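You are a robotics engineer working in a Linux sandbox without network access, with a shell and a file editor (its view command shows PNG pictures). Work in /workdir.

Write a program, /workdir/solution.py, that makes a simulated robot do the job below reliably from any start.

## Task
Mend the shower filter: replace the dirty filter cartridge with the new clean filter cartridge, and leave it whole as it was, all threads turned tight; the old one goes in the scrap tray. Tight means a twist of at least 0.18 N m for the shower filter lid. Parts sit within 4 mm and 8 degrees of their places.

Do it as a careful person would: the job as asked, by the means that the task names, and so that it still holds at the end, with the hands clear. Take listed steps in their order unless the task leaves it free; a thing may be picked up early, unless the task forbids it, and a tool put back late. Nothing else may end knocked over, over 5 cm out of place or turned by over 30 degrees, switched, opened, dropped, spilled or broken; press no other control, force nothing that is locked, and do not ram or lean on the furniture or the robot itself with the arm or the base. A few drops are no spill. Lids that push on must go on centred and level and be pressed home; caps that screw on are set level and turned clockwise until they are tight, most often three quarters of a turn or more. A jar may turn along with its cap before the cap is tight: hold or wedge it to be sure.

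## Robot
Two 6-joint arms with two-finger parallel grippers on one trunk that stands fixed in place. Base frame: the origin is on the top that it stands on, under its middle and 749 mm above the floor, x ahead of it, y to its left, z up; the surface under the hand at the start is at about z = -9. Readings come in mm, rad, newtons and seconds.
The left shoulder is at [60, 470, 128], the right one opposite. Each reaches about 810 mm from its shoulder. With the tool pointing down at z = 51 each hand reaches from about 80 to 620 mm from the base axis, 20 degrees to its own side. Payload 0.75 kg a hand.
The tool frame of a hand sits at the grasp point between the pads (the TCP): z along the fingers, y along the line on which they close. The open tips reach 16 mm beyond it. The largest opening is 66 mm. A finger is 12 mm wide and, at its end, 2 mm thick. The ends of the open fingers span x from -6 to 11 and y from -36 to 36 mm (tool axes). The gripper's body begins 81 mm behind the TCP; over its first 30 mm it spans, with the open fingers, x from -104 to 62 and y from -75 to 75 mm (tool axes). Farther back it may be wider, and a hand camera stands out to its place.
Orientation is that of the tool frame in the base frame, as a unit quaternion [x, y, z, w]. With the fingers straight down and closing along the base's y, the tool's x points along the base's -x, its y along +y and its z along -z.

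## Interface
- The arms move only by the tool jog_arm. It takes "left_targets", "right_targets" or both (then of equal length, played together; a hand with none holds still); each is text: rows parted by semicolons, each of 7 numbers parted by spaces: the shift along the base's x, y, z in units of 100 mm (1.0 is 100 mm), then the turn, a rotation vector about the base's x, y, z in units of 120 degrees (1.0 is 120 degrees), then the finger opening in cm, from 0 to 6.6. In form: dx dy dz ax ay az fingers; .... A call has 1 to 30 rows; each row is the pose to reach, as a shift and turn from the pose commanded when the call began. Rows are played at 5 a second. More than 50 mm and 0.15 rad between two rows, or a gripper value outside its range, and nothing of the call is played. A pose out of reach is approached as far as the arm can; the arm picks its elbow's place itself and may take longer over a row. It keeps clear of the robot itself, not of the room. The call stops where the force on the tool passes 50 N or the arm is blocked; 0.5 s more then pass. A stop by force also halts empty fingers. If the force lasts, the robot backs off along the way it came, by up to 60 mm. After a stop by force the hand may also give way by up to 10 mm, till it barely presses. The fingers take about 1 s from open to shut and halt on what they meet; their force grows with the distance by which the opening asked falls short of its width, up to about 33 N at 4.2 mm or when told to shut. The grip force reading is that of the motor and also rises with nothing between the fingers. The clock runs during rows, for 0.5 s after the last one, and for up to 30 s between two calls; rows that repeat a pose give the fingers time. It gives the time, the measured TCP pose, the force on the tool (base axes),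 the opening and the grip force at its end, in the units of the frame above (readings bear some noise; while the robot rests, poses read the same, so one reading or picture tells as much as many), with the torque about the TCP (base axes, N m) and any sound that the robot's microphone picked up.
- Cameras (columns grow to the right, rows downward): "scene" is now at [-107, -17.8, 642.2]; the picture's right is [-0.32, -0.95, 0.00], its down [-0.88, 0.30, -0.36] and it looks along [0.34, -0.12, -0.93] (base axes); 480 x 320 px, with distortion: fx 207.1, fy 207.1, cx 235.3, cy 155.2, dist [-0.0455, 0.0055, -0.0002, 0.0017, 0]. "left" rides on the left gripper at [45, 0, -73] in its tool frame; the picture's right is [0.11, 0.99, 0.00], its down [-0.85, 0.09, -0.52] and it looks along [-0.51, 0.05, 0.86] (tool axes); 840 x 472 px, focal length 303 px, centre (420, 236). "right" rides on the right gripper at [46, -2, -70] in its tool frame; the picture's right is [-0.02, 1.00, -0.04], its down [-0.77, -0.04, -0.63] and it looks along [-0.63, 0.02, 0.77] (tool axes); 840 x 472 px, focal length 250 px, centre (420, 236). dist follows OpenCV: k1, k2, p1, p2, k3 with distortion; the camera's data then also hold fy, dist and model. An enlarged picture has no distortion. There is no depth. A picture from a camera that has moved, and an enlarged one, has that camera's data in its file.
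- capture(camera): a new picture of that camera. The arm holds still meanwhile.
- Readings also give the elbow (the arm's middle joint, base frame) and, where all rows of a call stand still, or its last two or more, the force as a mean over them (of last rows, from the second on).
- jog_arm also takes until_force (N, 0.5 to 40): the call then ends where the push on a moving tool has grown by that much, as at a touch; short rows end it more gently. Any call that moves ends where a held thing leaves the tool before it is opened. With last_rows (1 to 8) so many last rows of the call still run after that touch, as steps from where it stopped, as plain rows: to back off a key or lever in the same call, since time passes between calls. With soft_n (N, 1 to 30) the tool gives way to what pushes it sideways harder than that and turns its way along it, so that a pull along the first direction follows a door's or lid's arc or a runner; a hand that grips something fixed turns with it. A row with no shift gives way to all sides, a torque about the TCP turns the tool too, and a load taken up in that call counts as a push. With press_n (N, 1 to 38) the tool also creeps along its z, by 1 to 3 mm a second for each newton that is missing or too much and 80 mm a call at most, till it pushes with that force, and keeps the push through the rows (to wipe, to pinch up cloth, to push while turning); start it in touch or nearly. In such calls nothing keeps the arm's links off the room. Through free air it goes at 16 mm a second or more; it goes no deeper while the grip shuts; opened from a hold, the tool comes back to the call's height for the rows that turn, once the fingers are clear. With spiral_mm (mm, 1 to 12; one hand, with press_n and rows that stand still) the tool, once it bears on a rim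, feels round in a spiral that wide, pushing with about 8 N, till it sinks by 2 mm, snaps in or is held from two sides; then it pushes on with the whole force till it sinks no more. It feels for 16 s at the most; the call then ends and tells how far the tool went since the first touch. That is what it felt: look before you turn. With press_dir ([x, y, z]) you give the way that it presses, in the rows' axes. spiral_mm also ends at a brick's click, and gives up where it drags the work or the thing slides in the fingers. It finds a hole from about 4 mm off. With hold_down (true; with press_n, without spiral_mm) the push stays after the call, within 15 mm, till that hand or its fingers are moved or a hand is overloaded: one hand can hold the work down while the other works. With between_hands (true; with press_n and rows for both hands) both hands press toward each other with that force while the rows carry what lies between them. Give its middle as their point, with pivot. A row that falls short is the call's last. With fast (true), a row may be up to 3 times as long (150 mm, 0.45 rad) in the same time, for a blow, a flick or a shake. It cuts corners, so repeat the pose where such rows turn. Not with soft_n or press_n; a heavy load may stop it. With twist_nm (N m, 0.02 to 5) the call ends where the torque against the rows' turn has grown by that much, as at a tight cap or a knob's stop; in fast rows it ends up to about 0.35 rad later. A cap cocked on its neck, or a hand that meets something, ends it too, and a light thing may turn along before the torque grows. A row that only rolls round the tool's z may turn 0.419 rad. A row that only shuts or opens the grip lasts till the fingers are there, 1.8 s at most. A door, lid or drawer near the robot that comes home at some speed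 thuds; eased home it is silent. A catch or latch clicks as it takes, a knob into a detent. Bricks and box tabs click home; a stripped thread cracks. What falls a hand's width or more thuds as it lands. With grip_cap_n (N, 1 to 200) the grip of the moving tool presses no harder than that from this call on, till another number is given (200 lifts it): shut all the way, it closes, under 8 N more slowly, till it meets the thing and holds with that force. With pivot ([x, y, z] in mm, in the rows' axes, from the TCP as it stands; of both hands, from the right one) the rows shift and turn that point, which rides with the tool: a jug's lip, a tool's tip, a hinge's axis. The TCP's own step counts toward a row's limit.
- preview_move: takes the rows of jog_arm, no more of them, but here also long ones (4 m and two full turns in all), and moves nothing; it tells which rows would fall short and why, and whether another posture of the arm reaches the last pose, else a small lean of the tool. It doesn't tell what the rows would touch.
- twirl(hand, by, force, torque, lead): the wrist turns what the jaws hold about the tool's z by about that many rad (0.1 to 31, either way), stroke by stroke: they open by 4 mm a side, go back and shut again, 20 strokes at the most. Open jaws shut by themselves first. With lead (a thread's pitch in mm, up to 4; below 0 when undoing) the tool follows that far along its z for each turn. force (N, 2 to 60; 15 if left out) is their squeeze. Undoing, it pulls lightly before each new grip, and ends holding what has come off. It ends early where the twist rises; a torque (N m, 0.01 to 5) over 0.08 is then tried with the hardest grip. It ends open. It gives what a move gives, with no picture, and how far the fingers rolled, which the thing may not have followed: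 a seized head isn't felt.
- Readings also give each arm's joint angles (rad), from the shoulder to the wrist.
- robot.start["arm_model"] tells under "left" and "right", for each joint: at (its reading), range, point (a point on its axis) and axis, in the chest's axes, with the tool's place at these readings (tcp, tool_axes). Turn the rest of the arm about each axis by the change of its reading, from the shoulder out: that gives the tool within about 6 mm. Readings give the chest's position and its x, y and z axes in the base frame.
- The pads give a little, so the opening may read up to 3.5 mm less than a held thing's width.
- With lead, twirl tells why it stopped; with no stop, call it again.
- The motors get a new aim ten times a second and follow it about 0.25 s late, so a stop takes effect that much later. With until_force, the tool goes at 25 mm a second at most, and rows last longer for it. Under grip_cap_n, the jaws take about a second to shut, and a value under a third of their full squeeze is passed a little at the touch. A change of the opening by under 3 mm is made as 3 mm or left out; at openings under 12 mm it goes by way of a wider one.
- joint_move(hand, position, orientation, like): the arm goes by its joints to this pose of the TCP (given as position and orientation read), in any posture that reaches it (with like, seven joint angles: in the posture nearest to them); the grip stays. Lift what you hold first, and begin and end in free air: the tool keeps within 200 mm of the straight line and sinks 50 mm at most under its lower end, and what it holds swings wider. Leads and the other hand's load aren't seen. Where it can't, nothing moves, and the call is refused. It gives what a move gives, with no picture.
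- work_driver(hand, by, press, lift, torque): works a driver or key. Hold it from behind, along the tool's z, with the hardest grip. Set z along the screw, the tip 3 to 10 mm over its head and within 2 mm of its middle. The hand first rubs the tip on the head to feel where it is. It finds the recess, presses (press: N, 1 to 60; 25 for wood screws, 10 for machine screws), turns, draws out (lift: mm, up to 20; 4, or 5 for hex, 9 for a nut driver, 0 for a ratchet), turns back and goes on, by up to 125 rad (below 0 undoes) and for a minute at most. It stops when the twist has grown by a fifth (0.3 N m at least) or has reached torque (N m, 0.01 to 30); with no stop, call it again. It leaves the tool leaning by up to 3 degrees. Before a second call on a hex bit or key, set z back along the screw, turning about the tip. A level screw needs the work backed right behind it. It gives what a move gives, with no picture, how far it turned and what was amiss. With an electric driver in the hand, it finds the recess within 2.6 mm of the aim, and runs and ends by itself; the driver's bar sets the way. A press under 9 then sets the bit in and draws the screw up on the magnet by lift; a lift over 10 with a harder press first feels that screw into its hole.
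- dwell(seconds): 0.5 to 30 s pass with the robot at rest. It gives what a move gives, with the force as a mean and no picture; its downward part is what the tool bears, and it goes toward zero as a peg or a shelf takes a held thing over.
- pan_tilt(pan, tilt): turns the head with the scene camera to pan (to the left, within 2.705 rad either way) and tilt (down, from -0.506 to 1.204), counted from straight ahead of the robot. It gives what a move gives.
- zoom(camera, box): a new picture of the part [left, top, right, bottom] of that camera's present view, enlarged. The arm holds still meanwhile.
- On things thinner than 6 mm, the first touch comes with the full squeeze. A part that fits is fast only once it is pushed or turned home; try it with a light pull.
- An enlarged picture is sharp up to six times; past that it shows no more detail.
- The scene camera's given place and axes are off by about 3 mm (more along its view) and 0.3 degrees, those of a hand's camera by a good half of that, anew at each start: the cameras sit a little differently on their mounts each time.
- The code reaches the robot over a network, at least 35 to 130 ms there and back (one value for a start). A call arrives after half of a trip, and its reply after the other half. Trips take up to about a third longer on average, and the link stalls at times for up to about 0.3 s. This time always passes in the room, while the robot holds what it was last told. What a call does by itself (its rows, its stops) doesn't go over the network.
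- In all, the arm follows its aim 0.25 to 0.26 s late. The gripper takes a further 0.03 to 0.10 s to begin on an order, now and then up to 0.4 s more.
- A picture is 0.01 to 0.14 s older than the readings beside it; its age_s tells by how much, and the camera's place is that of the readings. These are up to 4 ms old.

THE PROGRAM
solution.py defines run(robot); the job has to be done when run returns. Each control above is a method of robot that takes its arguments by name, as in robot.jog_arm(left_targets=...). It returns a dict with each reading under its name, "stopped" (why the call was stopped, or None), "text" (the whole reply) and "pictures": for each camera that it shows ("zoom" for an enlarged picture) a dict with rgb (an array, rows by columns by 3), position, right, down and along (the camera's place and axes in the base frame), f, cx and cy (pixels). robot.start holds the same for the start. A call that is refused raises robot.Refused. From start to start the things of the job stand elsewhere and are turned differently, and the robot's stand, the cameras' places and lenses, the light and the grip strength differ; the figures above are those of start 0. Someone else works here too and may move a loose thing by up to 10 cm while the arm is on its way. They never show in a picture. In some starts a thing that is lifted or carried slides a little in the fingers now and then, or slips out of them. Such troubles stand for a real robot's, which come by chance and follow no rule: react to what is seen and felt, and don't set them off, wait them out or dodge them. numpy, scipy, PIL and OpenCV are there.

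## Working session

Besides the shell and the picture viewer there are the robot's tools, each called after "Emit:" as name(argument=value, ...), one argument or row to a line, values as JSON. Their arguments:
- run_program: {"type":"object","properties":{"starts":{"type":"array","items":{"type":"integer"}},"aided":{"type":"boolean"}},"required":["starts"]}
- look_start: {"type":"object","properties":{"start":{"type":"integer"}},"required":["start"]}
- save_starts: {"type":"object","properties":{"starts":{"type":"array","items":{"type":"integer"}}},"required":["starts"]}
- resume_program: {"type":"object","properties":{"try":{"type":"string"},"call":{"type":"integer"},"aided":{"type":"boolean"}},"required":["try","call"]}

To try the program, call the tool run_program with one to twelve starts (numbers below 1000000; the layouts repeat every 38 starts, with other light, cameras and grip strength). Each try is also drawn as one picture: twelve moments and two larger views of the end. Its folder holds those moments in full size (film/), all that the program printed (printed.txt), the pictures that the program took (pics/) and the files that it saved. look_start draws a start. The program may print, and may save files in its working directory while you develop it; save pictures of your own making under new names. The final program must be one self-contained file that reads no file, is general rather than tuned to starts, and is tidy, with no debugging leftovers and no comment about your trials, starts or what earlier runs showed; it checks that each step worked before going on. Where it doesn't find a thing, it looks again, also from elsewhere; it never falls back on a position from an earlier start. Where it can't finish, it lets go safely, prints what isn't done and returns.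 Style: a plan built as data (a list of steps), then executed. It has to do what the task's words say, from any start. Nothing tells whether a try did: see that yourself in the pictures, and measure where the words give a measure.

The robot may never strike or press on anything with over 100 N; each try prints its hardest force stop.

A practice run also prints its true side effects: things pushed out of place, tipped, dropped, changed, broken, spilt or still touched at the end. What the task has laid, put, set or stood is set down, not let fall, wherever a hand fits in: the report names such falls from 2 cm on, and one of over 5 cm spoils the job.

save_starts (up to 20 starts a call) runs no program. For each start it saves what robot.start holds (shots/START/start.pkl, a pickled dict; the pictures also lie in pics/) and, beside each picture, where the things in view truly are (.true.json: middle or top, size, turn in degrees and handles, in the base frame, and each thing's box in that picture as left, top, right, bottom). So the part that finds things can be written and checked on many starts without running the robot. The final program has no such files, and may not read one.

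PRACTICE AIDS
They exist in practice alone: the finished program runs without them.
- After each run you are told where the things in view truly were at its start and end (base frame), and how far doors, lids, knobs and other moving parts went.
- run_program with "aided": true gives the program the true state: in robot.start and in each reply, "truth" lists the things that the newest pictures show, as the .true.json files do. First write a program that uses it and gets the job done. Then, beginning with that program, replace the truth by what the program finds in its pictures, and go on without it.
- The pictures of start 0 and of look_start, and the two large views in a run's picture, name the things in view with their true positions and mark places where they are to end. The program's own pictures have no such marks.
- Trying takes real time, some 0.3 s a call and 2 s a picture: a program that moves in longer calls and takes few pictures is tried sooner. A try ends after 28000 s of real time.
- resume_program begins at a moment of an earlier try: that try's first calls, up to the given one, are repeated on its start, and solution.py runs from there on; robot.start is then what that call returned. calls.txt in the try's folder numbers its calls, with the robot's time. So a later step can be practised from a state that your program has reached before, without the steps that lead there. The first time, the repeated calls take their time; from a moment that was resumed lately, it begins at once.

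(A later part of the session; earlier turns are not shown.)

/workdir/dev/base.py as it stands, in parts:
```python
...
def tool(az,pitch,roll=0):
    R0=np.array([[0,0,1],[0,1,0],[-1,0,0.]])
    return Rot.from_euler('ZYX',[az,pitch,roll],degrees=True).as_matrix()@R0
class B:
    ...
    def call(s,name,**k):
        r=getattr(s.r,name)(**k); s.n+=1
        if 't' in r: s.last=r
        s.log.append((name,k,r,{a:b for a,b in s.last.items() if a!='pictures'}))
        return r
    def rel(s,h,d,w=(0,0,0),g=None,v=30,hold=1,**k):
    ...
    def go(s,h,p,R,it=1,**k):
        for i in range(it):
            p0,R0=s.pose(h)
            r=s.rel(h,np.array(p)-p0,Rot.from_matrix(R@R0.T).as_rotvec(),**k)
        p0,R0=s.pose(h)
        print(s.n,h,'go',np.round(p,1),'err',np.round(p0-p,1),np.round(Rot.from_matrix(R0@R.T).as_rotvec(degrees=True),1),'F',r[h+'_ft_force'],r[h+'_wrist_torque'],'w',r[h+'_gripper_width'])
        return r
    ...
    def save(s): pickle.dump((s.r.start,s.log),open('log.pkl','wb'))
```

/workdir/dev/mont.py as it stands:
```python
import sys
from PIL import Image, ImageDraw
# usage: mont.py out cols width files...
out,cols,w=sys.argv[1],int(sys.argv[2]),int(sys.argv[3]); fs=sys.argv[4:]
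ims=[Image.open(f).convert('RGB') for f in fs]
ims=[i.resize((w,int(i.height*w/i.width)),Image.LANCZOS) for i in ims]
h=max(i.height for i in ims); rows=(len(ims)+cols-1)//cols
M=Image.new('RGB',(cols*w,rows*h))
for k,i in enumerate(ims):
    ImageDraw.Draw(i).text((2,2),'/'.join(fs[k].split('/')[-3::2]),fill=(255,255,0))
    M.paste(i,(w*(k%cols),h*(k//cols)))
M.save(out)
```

View /workdir/dev/v.png

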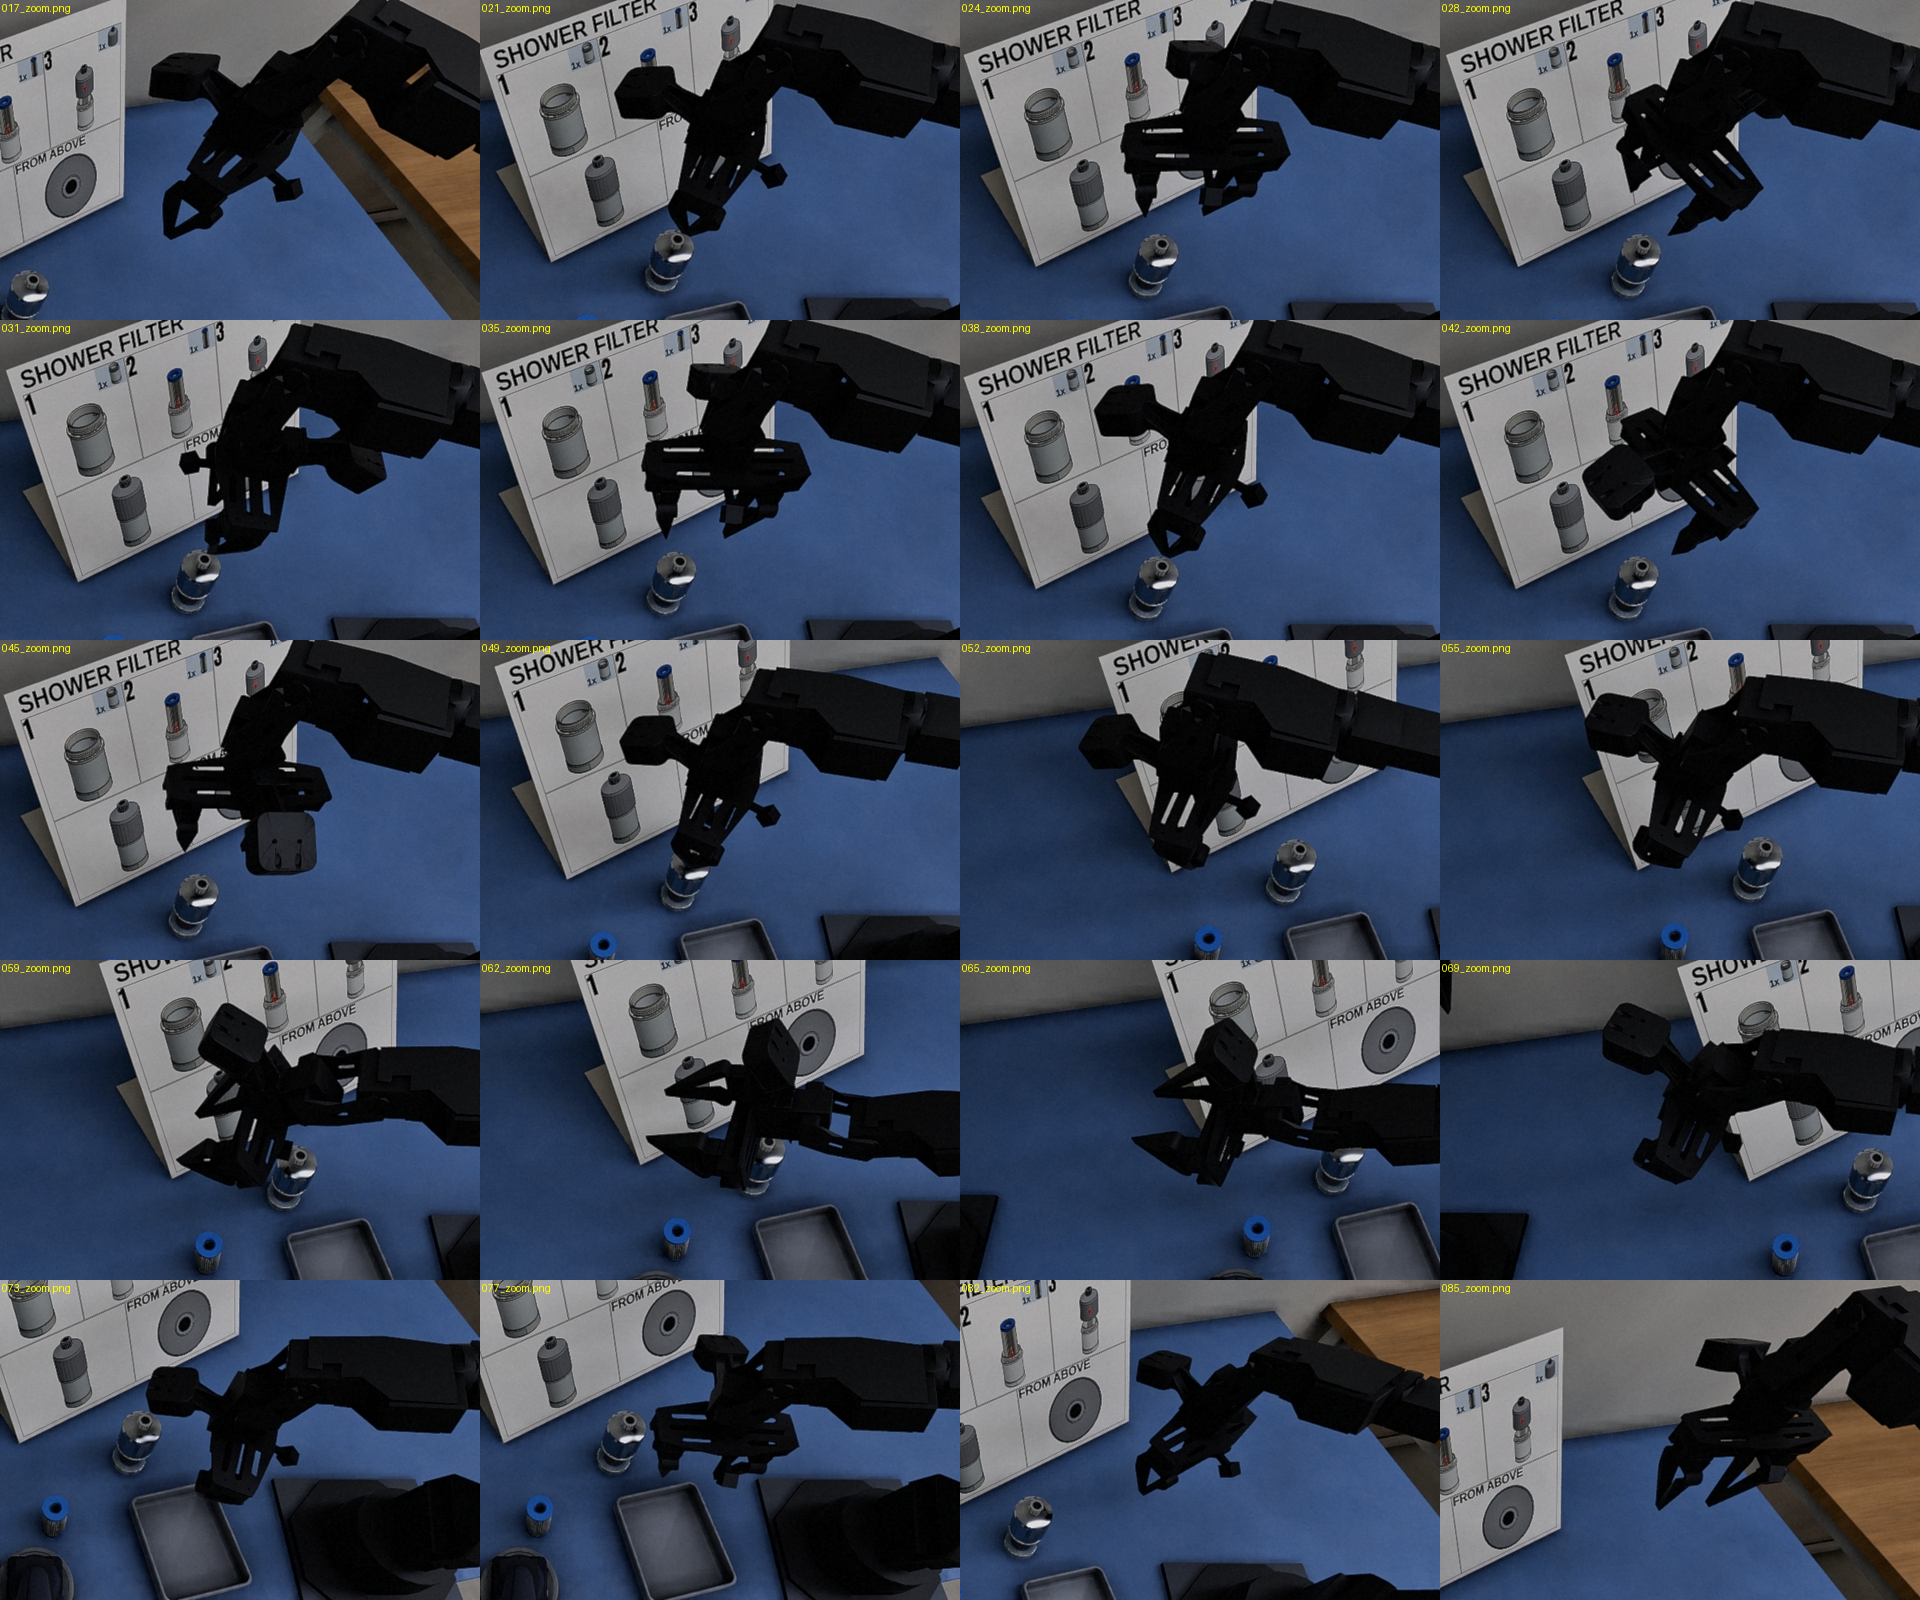

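```bash
cd /workdir/runs/005_start0/pics; python3 - <<'E'
import cv2,numpy as np
for n in ('008_zoom','048_right','091_left','143_left'):
    im=cv2.imread(n+'.png').astype(np.float32).sum(2); L=np.log(im+10)
    h=cv2.GaussianBlur(L,(0,0),1.5)-cv2.GaussianBlur(L,(0,0),12)
    cv2.imwrite(f'/workdir/dev/t_{n}.png',np.clip(128+h*2500,0,255).astype(np.uint8))
E
python3 /workdir/dev/mont.py /workdir/dev/v.png 3 640 020_right.png 048_right.png 058_right.png /workdir/dev/t_008_zoom.png /workdir/dev/t_048_right.png /workdir/dev/t_091_left.png /workdir/dev/t_143_left.png 091_left.png 129_left.png
```

```text
(no output)
```

View /workdir/dev/v.png

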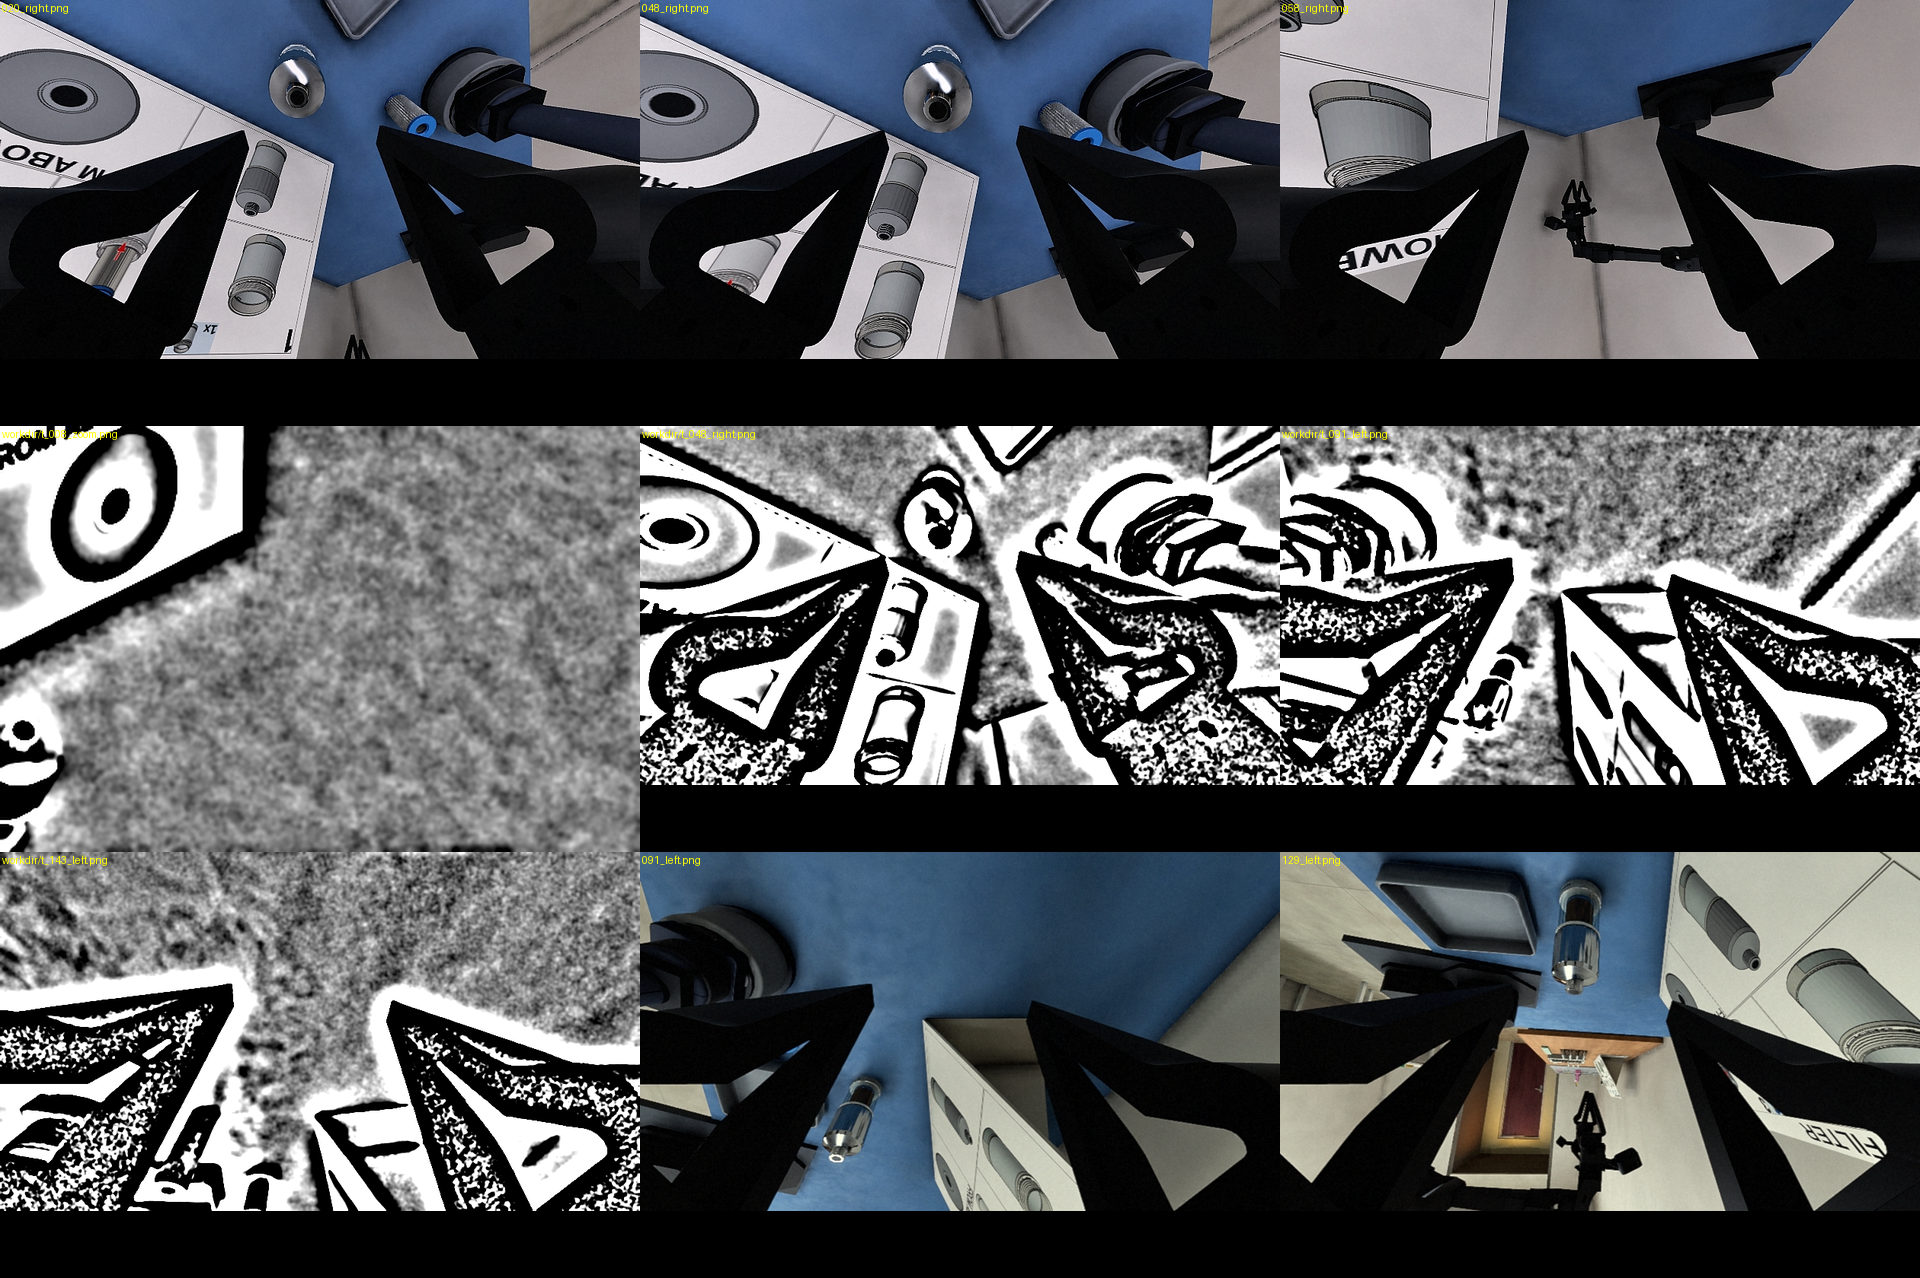

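```bash
cd /workdir && cat > dev/tex1.py <<'E'
import pickle,cv2,numpy as np
st,log=pickle.load(open('runs/005_start0/log.pkl','rb'))
def proj(p,X):
    d=X-p['position']; z=d@p['along']; z=np.where(z>1,z,np.nan)
    return np.stack([p['cx']+p['f']*(d@p['right'])/z, p['cy']+p['f']*(d@p['down'])/z],-1)
xs=np.arange(-100,450,1.);ys=np.arange(-400,400,1.)
G=np.stack([*np.meshgrid(xs,ys,indexing='ij'),np.full((len(xs),len(ys)),-9.)],-1)
def rect(p,mode):
    rgb=p['rgb'].astype(np.float32); s=cv2.GaussianBlur(rgb,(0,0),1.5)
    m=((s[...,2]-s[...,0])>0.28*s[...,2])&(s[...,2]>30)
    m=cv2.erode(m.astype(np.uint8),np.ones((7,7)))
    lin=(rgb/255)**2.2
    L={0:np.log(lin.sum(2)+.003),1:np.log(np.maximum(lin[...,2]-lin[...,0],0)+.003),2:np.log(lin[...,0]+.003)}[mode]
    uv=np.nan_to_num(proj(p,G),nan=-9).astype(np.float32)
    L=cv2.remap(L,uv,None,cv2.INTER_LINEAR); m=(cv2.remap(m.astype(np.float32),uv,None,cv2.INTER_LINEAR)>.99).astype(np.float32)
    g=lambda a,s:cv2.GaussianBlur(a*m,(0,0),s)/(cv2.GaussianBlur(m,(0,0),s)+1e-6)
    h=g(L,1.5)-g(L,7); h=h-g(h,7)
    return h*m,m
pics=[(i+1,n,list(r['pictures'].values())[0]) for i,(n,k,r,l) in enumerate(log) if r['pictures']]
rows=[]
for mode in (0,1):
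    S=0;W=0
    for i,n,p in pics:
        if 3<=i<=14: h,m=rect(p,mode);S=S+h;W=W+m
    S=S/np.maximum(W,1)
    caps=[p for i,n,p in pics if n=='capture'][1:]
    rows.append(np.hstack([S[150:450,400:800]]+[rect(caps[k],mode)[0][150:450,400:800] for k in (14,20,21,36)]))
    rows.append(np.hstack([S[150:450,:400]]+[rect(caps[k],mode)[0][150:450,:400] for k in (0,4,18,19)]))
cv2.imwrite('dev/v.png',np.clip(128+np.vstack(rows)*2500,0,255).astype(np.uint8))
E
python3 dev/tex1.py
```

```text
(no output)
```

View /workdir/dev/v.png

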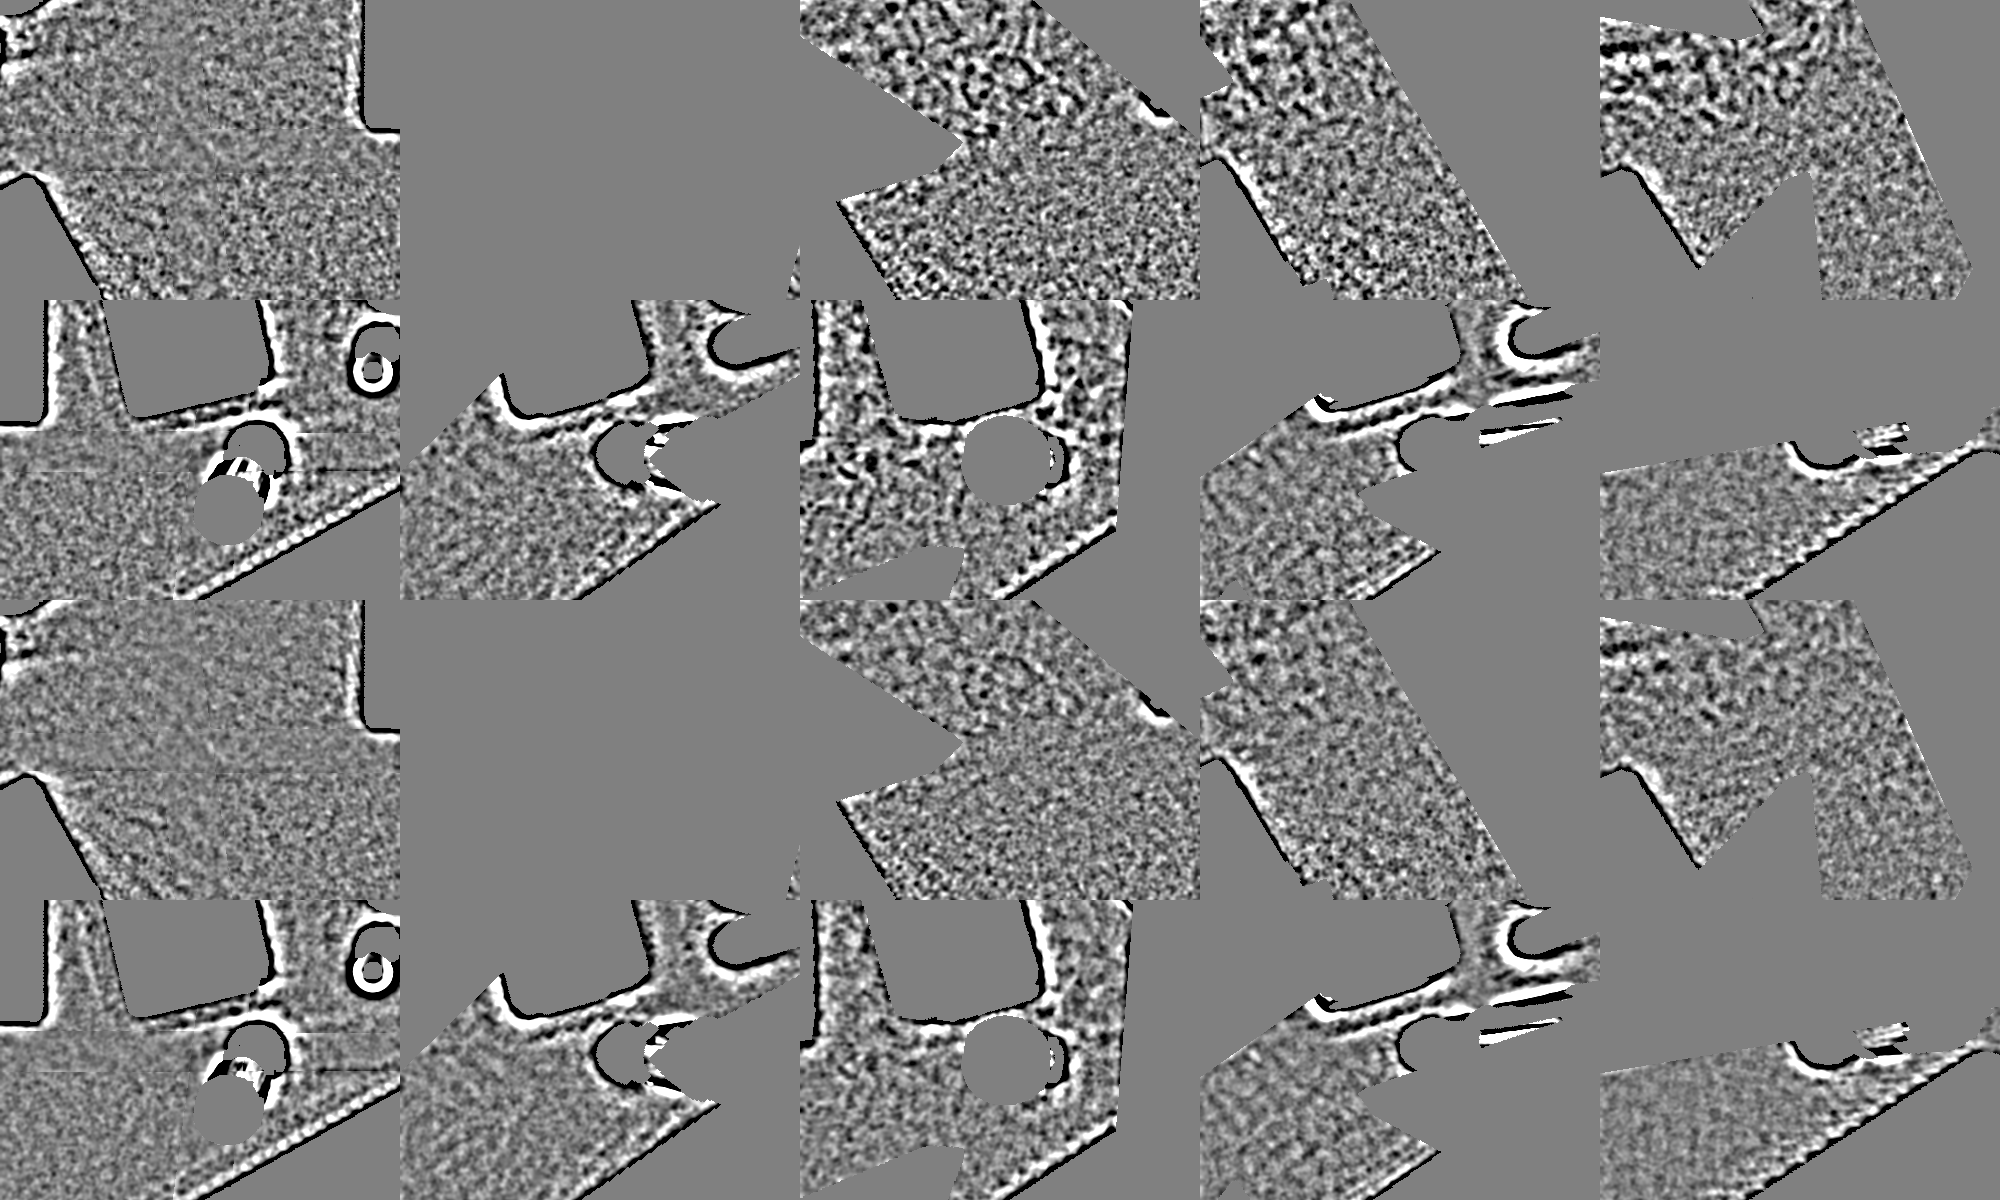

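```bash
cd /workdir && cat > dev/leaf.py <<'E'
import pickle,cv2,numpy as np,sys
from scipy.spatial.transform import Rotation as Rot
from scipy.optimize import least_squares
np.set_printoptions(precision=2,suppress=True,linewidth=200)
run=sys.argv[1]
st,log=pickle.load(open(f'runs/{run}/log.pkl','rb'))
T={t['name']:t for r in [st]+[l[2] for l in log] for t in r.get('truth',[]) if 'centre' in t}
L=T['leaflet']; yaw=np.radians(L['yaw']); ex=np.array([np.cos(yaw),np.sin(yaw),0]); ey=np.array([-ex[1],ex[0],0])
if ey@np.array(L['centre'])<0: ey=-ey
z0=L['foot_top_z'][0]
O=np.array(L['centre'])-ey*L['size'][1]/2; O[2]=z0
up=ey*L['size'][1]+np.array([0,0,L['size'][2]]); Hh=np.linalg.norm(up); up/=Hh
nrm=np.cross(ex,up)
def cam(p): return p['position'],np.stack([p['right'],p['down'],p['along']],1)
def proj(p,X,c=None,R=None):
    if c is None: c,R=cam(p)
    d=(X-c)@R; z=np.where(d[...,2]>1,d[...,2],np.nan)
    return np.stack([p['cx']+p['f']*d[...,0]/z, p['cy']+p['f']*d[...,1]/z],-1)
k=0.6
us=np.arange(-L['size'][0]/2-20,L['size'][0]/2+20,k); vs=np.arange(-20,Hh+20,k)
U,V=np.meshgrid(us,vs); G=O+U[...,None]*ex+V[...,None]*up
sift=cv2.SIFT_create(contrastThreshold=0.02)
pics=[]
for i,(n,kw,r,l) in enumerate(log):
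    for c,p in r['pictures'].items():
        cname=kw.get('camera')
        if c=='scene' or (cname=='scene' and any(x[0]=='jog_arm' for x in log[:i]) and i>60): continue
        uv=np.nan_to_num(proj(p,G),nan=-9).astype(np.float32)
        g=cv2.remap(cv2.cvtColor(p['rgb'],cv2.COLOR_RGB2GRAY),uv,None,cv2.INTER_CUBIC)
        m=cv2.erode(cv2.morphologyEx((g>50).astype(np.uint8),cv2.MORPH_CLOSE,np.ones((25,25))),np.ones((25,25)))
        m[(abs(U)>L['size'][0]/2-12)|(V<12)|(V>Hh-12)]=0
        kp,de=sift.detectAndCompute(g,m)
        if len(kp)<15: continue
        q=np.array([a.pt for a in kp]); X=O+(us[0]+k*q[:,:1])*ex+(vs[0]+k*q[:,1:])*up
        pics.append(dict(i=i,cam=cname,p=p,q=q,de=de,uv=proj(p,X),l=l))
M=[]
bf=cv2.BFMatcher()
for a,A in enumerate(pics):
    for b,B in enumerate(pics[:a]):
        if A['cam']=='scene' and B['cam']=='scene': continue
        mask=(np.linalg.norm(A['q'][:,None]-B['q'][None],axis=2)<90).astype(np.uint8)
        m=[x[0] for x in bf.knnMatch(A['de'],B['de'],2,mask=mask) if len(x)==2 and x[0].distance<.7*x[1].distance]
        if len(m)<12: continue
        ia=[x.queryIdx for x in m]; ib=[x.trainIdx for x in m]
        H,ok=cv2.findHomography(A['q'][ia],B['q'][ib],cv2.RANSAC,1.2); ok=ok.ravel()>0
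        if ok.sum()>=12: M.append((a,b,A['uv'][ia][ok][::max(1,ok.sum()//40)],B['uv'][ib][ok][::max(1,ok.sum()//40)]))
hs=[a for a,A in enumerate(pics) if A['cam']!='scene']
print(len(pics),len(hs),len(M))
def poses(x):
    P=[cam(A['p']) for A in pics]
    for j,a in enumerate(hs):
        c,R=P[a]; t=np.array(pics[a]['l'][pics[a]['cam']+'_position']); D=Rot.from_rotvec(x[3+6*j+3:9+6*j],degrees=True).as_matrix()
        P[a]=(t+x[3+6*j:6+6*j]+D@(c-t),D@R)
    return P
def res(x):
    P=poses(x); n=nrm+ex*x[1]/57.3+up*x[2]/57.3; o=O+nrm*x[0]; out=[x[:1]*20,x[3:]*.02]
    for a,b,ua,ub in M:
        XX=[]
        for j,u in((a,ua),(b,ub)):
            p=pics[j]['p']; c,R=P[j]; d=np.c_[(u-[p['cx'],p['cy']])/p['f'],np.ones(len(u))]@R.T
            XX.append(c+d*((o-c)@n/(d@n))[:,None])
        d=XX[0]-XX[1]; out+= [d@ex,d@up]
    return np.concatenate(out)
s=least_squares(res,np.zeros(3+6*len(hs)),max_nfev=8); s=least_squares(res,s.x,loss='soft_l1',f_scale=.3,max_nfev=30)
x=s.x; print('plane',x[:3],np.median(abs(s.fun)))
sd=np.sqrt(np.diag(np.linalg.inv(s.jac.T@s.jac)))*.6
out=[]
for j,a in enumerate(hs):
    A=pics[a]; h=A['cam']; R=Rot.from_quat(A['l'][h+'_orientation']).as_matrix(); e=x[3+6*j:9+6*j]
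    print(A['i'],h,np.round(A['l'][h+'_position']),np.round(np.degrees(A['l'][h+'_joint angles']))[[0,1,3,4,5,6]],'dp',e[:3],'dr',e[3:],'tool',e[:3]@R,e[3:]@R,'sd',sd[3+6*j:6+6*j].max().round(1),sd[6+6*j:9+6*j].max().round(2))
    out.append((h,A['l'],e,sd[3+6*j:9+6*j]))
pickle.dump(out,open(f'runs/{run}/err.pkl','wb'))
E
time python3 dev/leaf.py 005_start0
```

```text
51 32 341
plane [ 8.4  -0.87 -6.28] 0.22695762801562427
15 right [ 221. -299.  250.] [ 46. -23. 109.   0.  94.   1.] dp [-13.83  13.33   7.5 ] dr [ 3.45 -0.2  -3.28] tool [ 0.32 19.26 -7.36] [-2.29 -2.61  3.25] sd 4.3 0.06
18 right [ 198. -150.  216.] [67. -2. 94.  0. 88.  0.] dp [-15.     8.95   9.01] dr [ 3.46  0.83 -3.37] tool [-2.1  17.34 -9.01] [-2.18 -2.84  3.35] sd 4.7 0.09
21 right [ 200. -144.  222.] [67. -0. 92. -1. 89. 61.] dp [-11.02  12.57   9.05] dr [ 3.43  1.09 -3.34] tool [ 9.37 13.59 -9.43] [-3.49  0.74  3.37] sd 4.6 0.05
24 right [ 201. -143.  222.] [ 67.  -0.  92.  -1.  89. 121.] dp [-8.27  3.67  3.97] dr [ 4.93 -0.08 -1.54] tool [ 7.73 -4.54 -4.16] [-2.92  3.94  1.62] sd 4.8 0.4
27 right [ 200. -143.  217.] [ 67.  -1.  93.  -1.  88. 161.] dp [-6.14  9.72  2.51] dr [ 3.77 -0.24 -3.87] tool [ 9.29 -6.7  -2.69] [0.04 3.73 3.92] sd 4.9 0.32
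30 right [ 196. -147.  220.] [66. -1. 92.  1. 90. 61.] dp [-11.16  12.86   8.95] dr [ 3.36  0.93 -3.44] tool [10.12 13.74 -8.87] [-3.55  0.65  3.31] sd 4.6 0.06
33 right [ 201. -144.  221.] [66. -1. 92.  1. 89.  0.] dp [-14.63   9.15   9.35] dr [ 3.44  0.78 -3.38] tool [-2.19 17.3  -9.01] [-2.17 -2.88  3.29] sd 4.7 0.09
36 right [ 201. -144.  221.] [ 66.  -1.  92.   1.  89. -60.] dp [-7.52 -7.9   6.84] dr [ 5.75  1.51 -0.67] tool [ 1.91 10.83 -6.68] [ 2.16 -5.55  0.55] sd 4.8 0.47
42 right [ 201. -146.  175.] [ 67.   1. 100.  -1.  81.   1.] dp [-4.5  -0.21 11.66] dr [4.25 2.75 0.19] tool [  2.24   3.84 -11.69] [-4.22 -2.8  -0.23] sd 5.3 0.32
45 right [180. -12. 190.] [75. 24. 63.  0. 94.  1.] dp [-25.03  14.51  -7.88] dr [ 3.39 -5.73 -6.09] tool [-7.41 27.99  7.77] [ 4.5  -4.8   6.17] sd 7.5 1.85
48 right [181.  -6. 197.] [76. 11. 85. -0. 65.  1.] dp [-7.81  1.68  7.47] dr [ 6.21 -4.71 -3.07] tool [-2.13  7.96 -7.18] [ 3.8  -7.21  1.92] sd 29.2 10.53
51 right [180. -10. 200.] [ 76.  -2. 110.  -1.  28.   1.] dp [-0.  0.  0.] dr [ 0. -0.  0.] tool [-0.  0. -0.] [ 0. -0. -0.] sd 30.0 30.0
54 right [179. -11. 207.] [ 76.  -5. 127.   3. -13.  -3.] dp [-4.57 -1.48 10.6 ] dr [ 5.01  1.85 -1.9 ] tool [-9.14  4.03 -5.97] [ 0.77 -4.36  3.54] sd 6.4 0.67
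64 right [ 138. -223.  124.] [ 72. -15. 127.   0.  68.   0.] dp [-17.74  19.13  29.33] dr [-7.36 -2.83 -4.5 ] tool [-13.08  22.74 -29.2 ] [5.   6.14 4.45] sd 16.9 3.09
67 right [ 141. -223.  118.] [ 72. -14. 127.  -0.  68.  69.] dp [-18.12  -5.21  12.53] dr [ 3.73  1.72 -0.38] tool [ 18.31  -4.4  -12.57] [-3.81  1.53  0.38] sd 6.7 0.56
71 right [ 250. -327.  126.] [ 36. -20. 130.   1.  69.  -1.] dp [-10.12  13.14   8.18] dr [ 3.2  -0.84 -3.8 ] tool [ 0.47 16.76 -7.81] [-2.09 -2.64  3.75] sd 6.1 0.33
74 right [ 295. -400.  245.] [ 17. -21. 108.   0.  94.   6.] dp [-8.91 14.84  8.96] dr [ 2.37 -1.36 -3.46] tool [ 6.15 16.22 -8.9 ] [-2.11 -1.77  3.44] sd 5.3 0.12
77 left [221. 302. 249.] [ 46. -23. 109.   0.  95.  -0.] dp [ 0.  0. -0.] dr [ 0. -0.  0.] tool [-0.  0.  0.] [-0.  0. -0.] sd 30.0 30.0
80 left [199. 146. 220.] [67. -2. 94.  0. 88.  2.] dp [4.31 1.89 5.46] dr [ 1.24 -2.46 -1.01] tool [-0.13  4.69 -5.47] [-2.75  0.09  1.03] sd 4.7 0.09
83 left [202. 144. 221.] [67. -0. 92. -1. 89. 60.] dp [4.92 2.63 6.79] dr [ 1.3  -2.16 -1.  ] tool [-4.65  3.34 -6.67] [-1.53 -2.01  0.97] sd 4.7 0.13
92 left [195. 146. 219.] [67. -1. 92.  1. 90. 61.] dp [4.14 2.95 6.14] dr [ 1.43 -2.27 -0.99] tool [-3.6   3.43 -6.24] [-1.69 -2.12  0.91] sd 4.7 0.11
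95 left [200. 147. 221.] [66. -1. 92.  1. 90.  0.] dp [3.81 1.97 5.31] dr [ 1.3  -2.5  -0.92] tool [ 0.36  4.18 -5.39] [-2.83  0.18  0.86] sd 4.6 0.09
98 left [200. 144. 221.] [ 66.  -1.  92.   1.  89. -60.] dp [0. 0. 0.] dr [-0.  0.  0.] tool [ 0. -0. -0.] [-0. -0. -0.] sd 30.0 30.0
104 left [202. 145. 175.] [67.  1. 99. -1. 81.  1.] dp [  5.01 -60.81  -5.12] dr [ 3.66 -9.36  5.71] tool [-57.84 -19.76   3.62] [-9.93 -0.25 -5.9 ] sd 24.1 3.5
107 left [180.  14. 191.] [75. 24. 63.  0. 94.  1.] dp [33.1   0.06  0.62] dr [-0.65 -0.38 -3.95] tool [-8.93 31.87 -0.78] [-0.28 -0.73  3.94] sd 8.6 1.47
110 left [181.   5. 196.] [75. 11. 84. -0. 65.  0.] dp [-1.62  0.27  5.69] dr [ 0.64 -3.21 -0.15] tool [-1.26 -1.49 -5.59] [-3.03 -0.21  1.23] sd 5.4 0.85
113 left [180.  11. 202.] [ 76.  -3. 109.  -1.  28.   1.] dp [-1.97  0.54  6.22] dr [ 0.73 -2.18 -1.66] tool [-3.67 -1.75 -5.13] [-0.45  0.14  2.79] sd 5.6 0.05
116 left [178.   9. 206.] [ 76.  -5. 127.   5. -14.  -5.] dp [-6.35 -0.43  5.61] dr [ 0.81 -2.06 -1.49] tool [-4.95 -6.2  -3.  ] [0.69 0.24 2.57] sd 6.0 0.04
119 left [183. -97. 193.] [ 78.  14. 105.  -1.  -9.   1.] dp [-10.52  -0.52   6.78] dr [ 0.67 -2.06 -1.96] tool [ -5.77 -10.4   -3.94] [1.1  0.22 2.7 ] sd 6.2 0.06
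122 left [ 180. -122.  201.] [79. 24. 70. -0. 46.  1.] dp [-4.9   0.84  8.11] dr [ 0.82 -2.28 -0.67] tool [-3.74 -4.67 -7.4 ] [-1.43  0.33  2.05] sd 5.5 0.16
126 left [140. 220. 121.] [ 72. -14. 127.   0.  67.  -0.] dp [0. 0. 0.] dr [-0. -0. -0.] tool [-0.  0. -0.] [ 0. -0.  0.] sd 30.0 30.0
129 left [140. 223. 119.] [ 72. -14. 127.  -0.  68.  70.] dp [ 0. -0. -0.] dr [-0. -0. -0.] tool [-0. -0.  0.] [ 0. -0.  0.] sd 30.0 30.0
real	1m31.577s
user	1m41.146s
sys	0m1.417s
```

```bash
cd /workdir && cat >> dev/base.py <<'E'
    def truth(s):
        for l in [x[2] for x in s.log[::-1]]+[s.r.start]:
            if 'truth' in l: return {t['name'].replace('shower filter ','').split()[0]:t for t in l['truth'] if 'centre' in t}
    def show(s,tag=''):
        print(s.n,tag,{k:(v['centre'],v['yaw'],v['tilt']) for k,v in s.truth().items() if k not in('leaflet','scrap')})
E
cat dev/base.py > solution.py; cat >> solution.py <<'E'
def run(robot):
    b=B(robot)
    b.scene=robot.start['pictures']['scene']
    T=b.truth(); C=np.array(T['clean']['centre']); top=T['clean']['foot_top_z'][1]; F=np.array(T['housing']['centre'])
    h='left' if C[1]>0 else 'right'; sg=-1 if h=='left' else 1; o='right' if h=='left' else 'left'
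    if abs(F[1]-39)<1:
        d=np.array([np.cos(np.radians(100)),np.sin(np.radians(100)),0])
        b.go(o,F-110*d+[0,0,150],tool(100,50))
        b.go(o,F-110*d+[0,0,30],tool(100,45),it=2)
        b.call('capture',camera=o); b.call('zoom',camera=o,box=[210,40,630,276])
        b.go(o,F-70*d+[0,0,90],tool(100,55),it=2)
        b.call('capture',camera=o)
        b.go(o,[300,-300,250],tool(30,90))
    b.go(o,[300,sg*400,250],tool(0,90))
    S=np.array([60,-470*sg]); az=lambda p:np.degrees(np.arctan2(p[1]-S[1],p[0]-S[0]))
    b.go(h,[C[0],C[1],top+110],tool(az(C),90))
    b.go(h,[C[0],C[1],top+35],tool(az(C),90),it=3)
    b.call('capture',camera=h)
    b.go(h,[C[0],C[1],top-15],tool(az(C),90),it=2)
    b.call('capture',camera=h)
    b.rel(h,[0,0,0],g=0,hold=3); print(b.last['text'])
    b.call('capture',camera=h); b.show()
    b.rel(h,[0,0,200]); b.call('capture',camera=h); b.show()
    rng=np.random.default_rng(1)
    for i in range(50):
        a=rng.uniform(15,60); pi=rng.uniform(15,90); r=rng.uniform(250,430)+150*np.cos(np.radians(pi))
        p=[S[0]+r*np.cos(np.radians(a)),S[1]+sg*r*np.sin(np.radians(a)),rng.uniform(120,260)]
        b.go(h,p,tool(sg*a+rng.uniform(-35,35),pi,rng.uniform(-60,60)*(pi>50)))
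        if i%3==0:
            for j in range(2): b.rel(h,rng.normal(0,10,3),rng.normal(0,.05,3))
    b.call('capture',camera=h); b.show()
    b.save()
E
```

```text
(no output)
```

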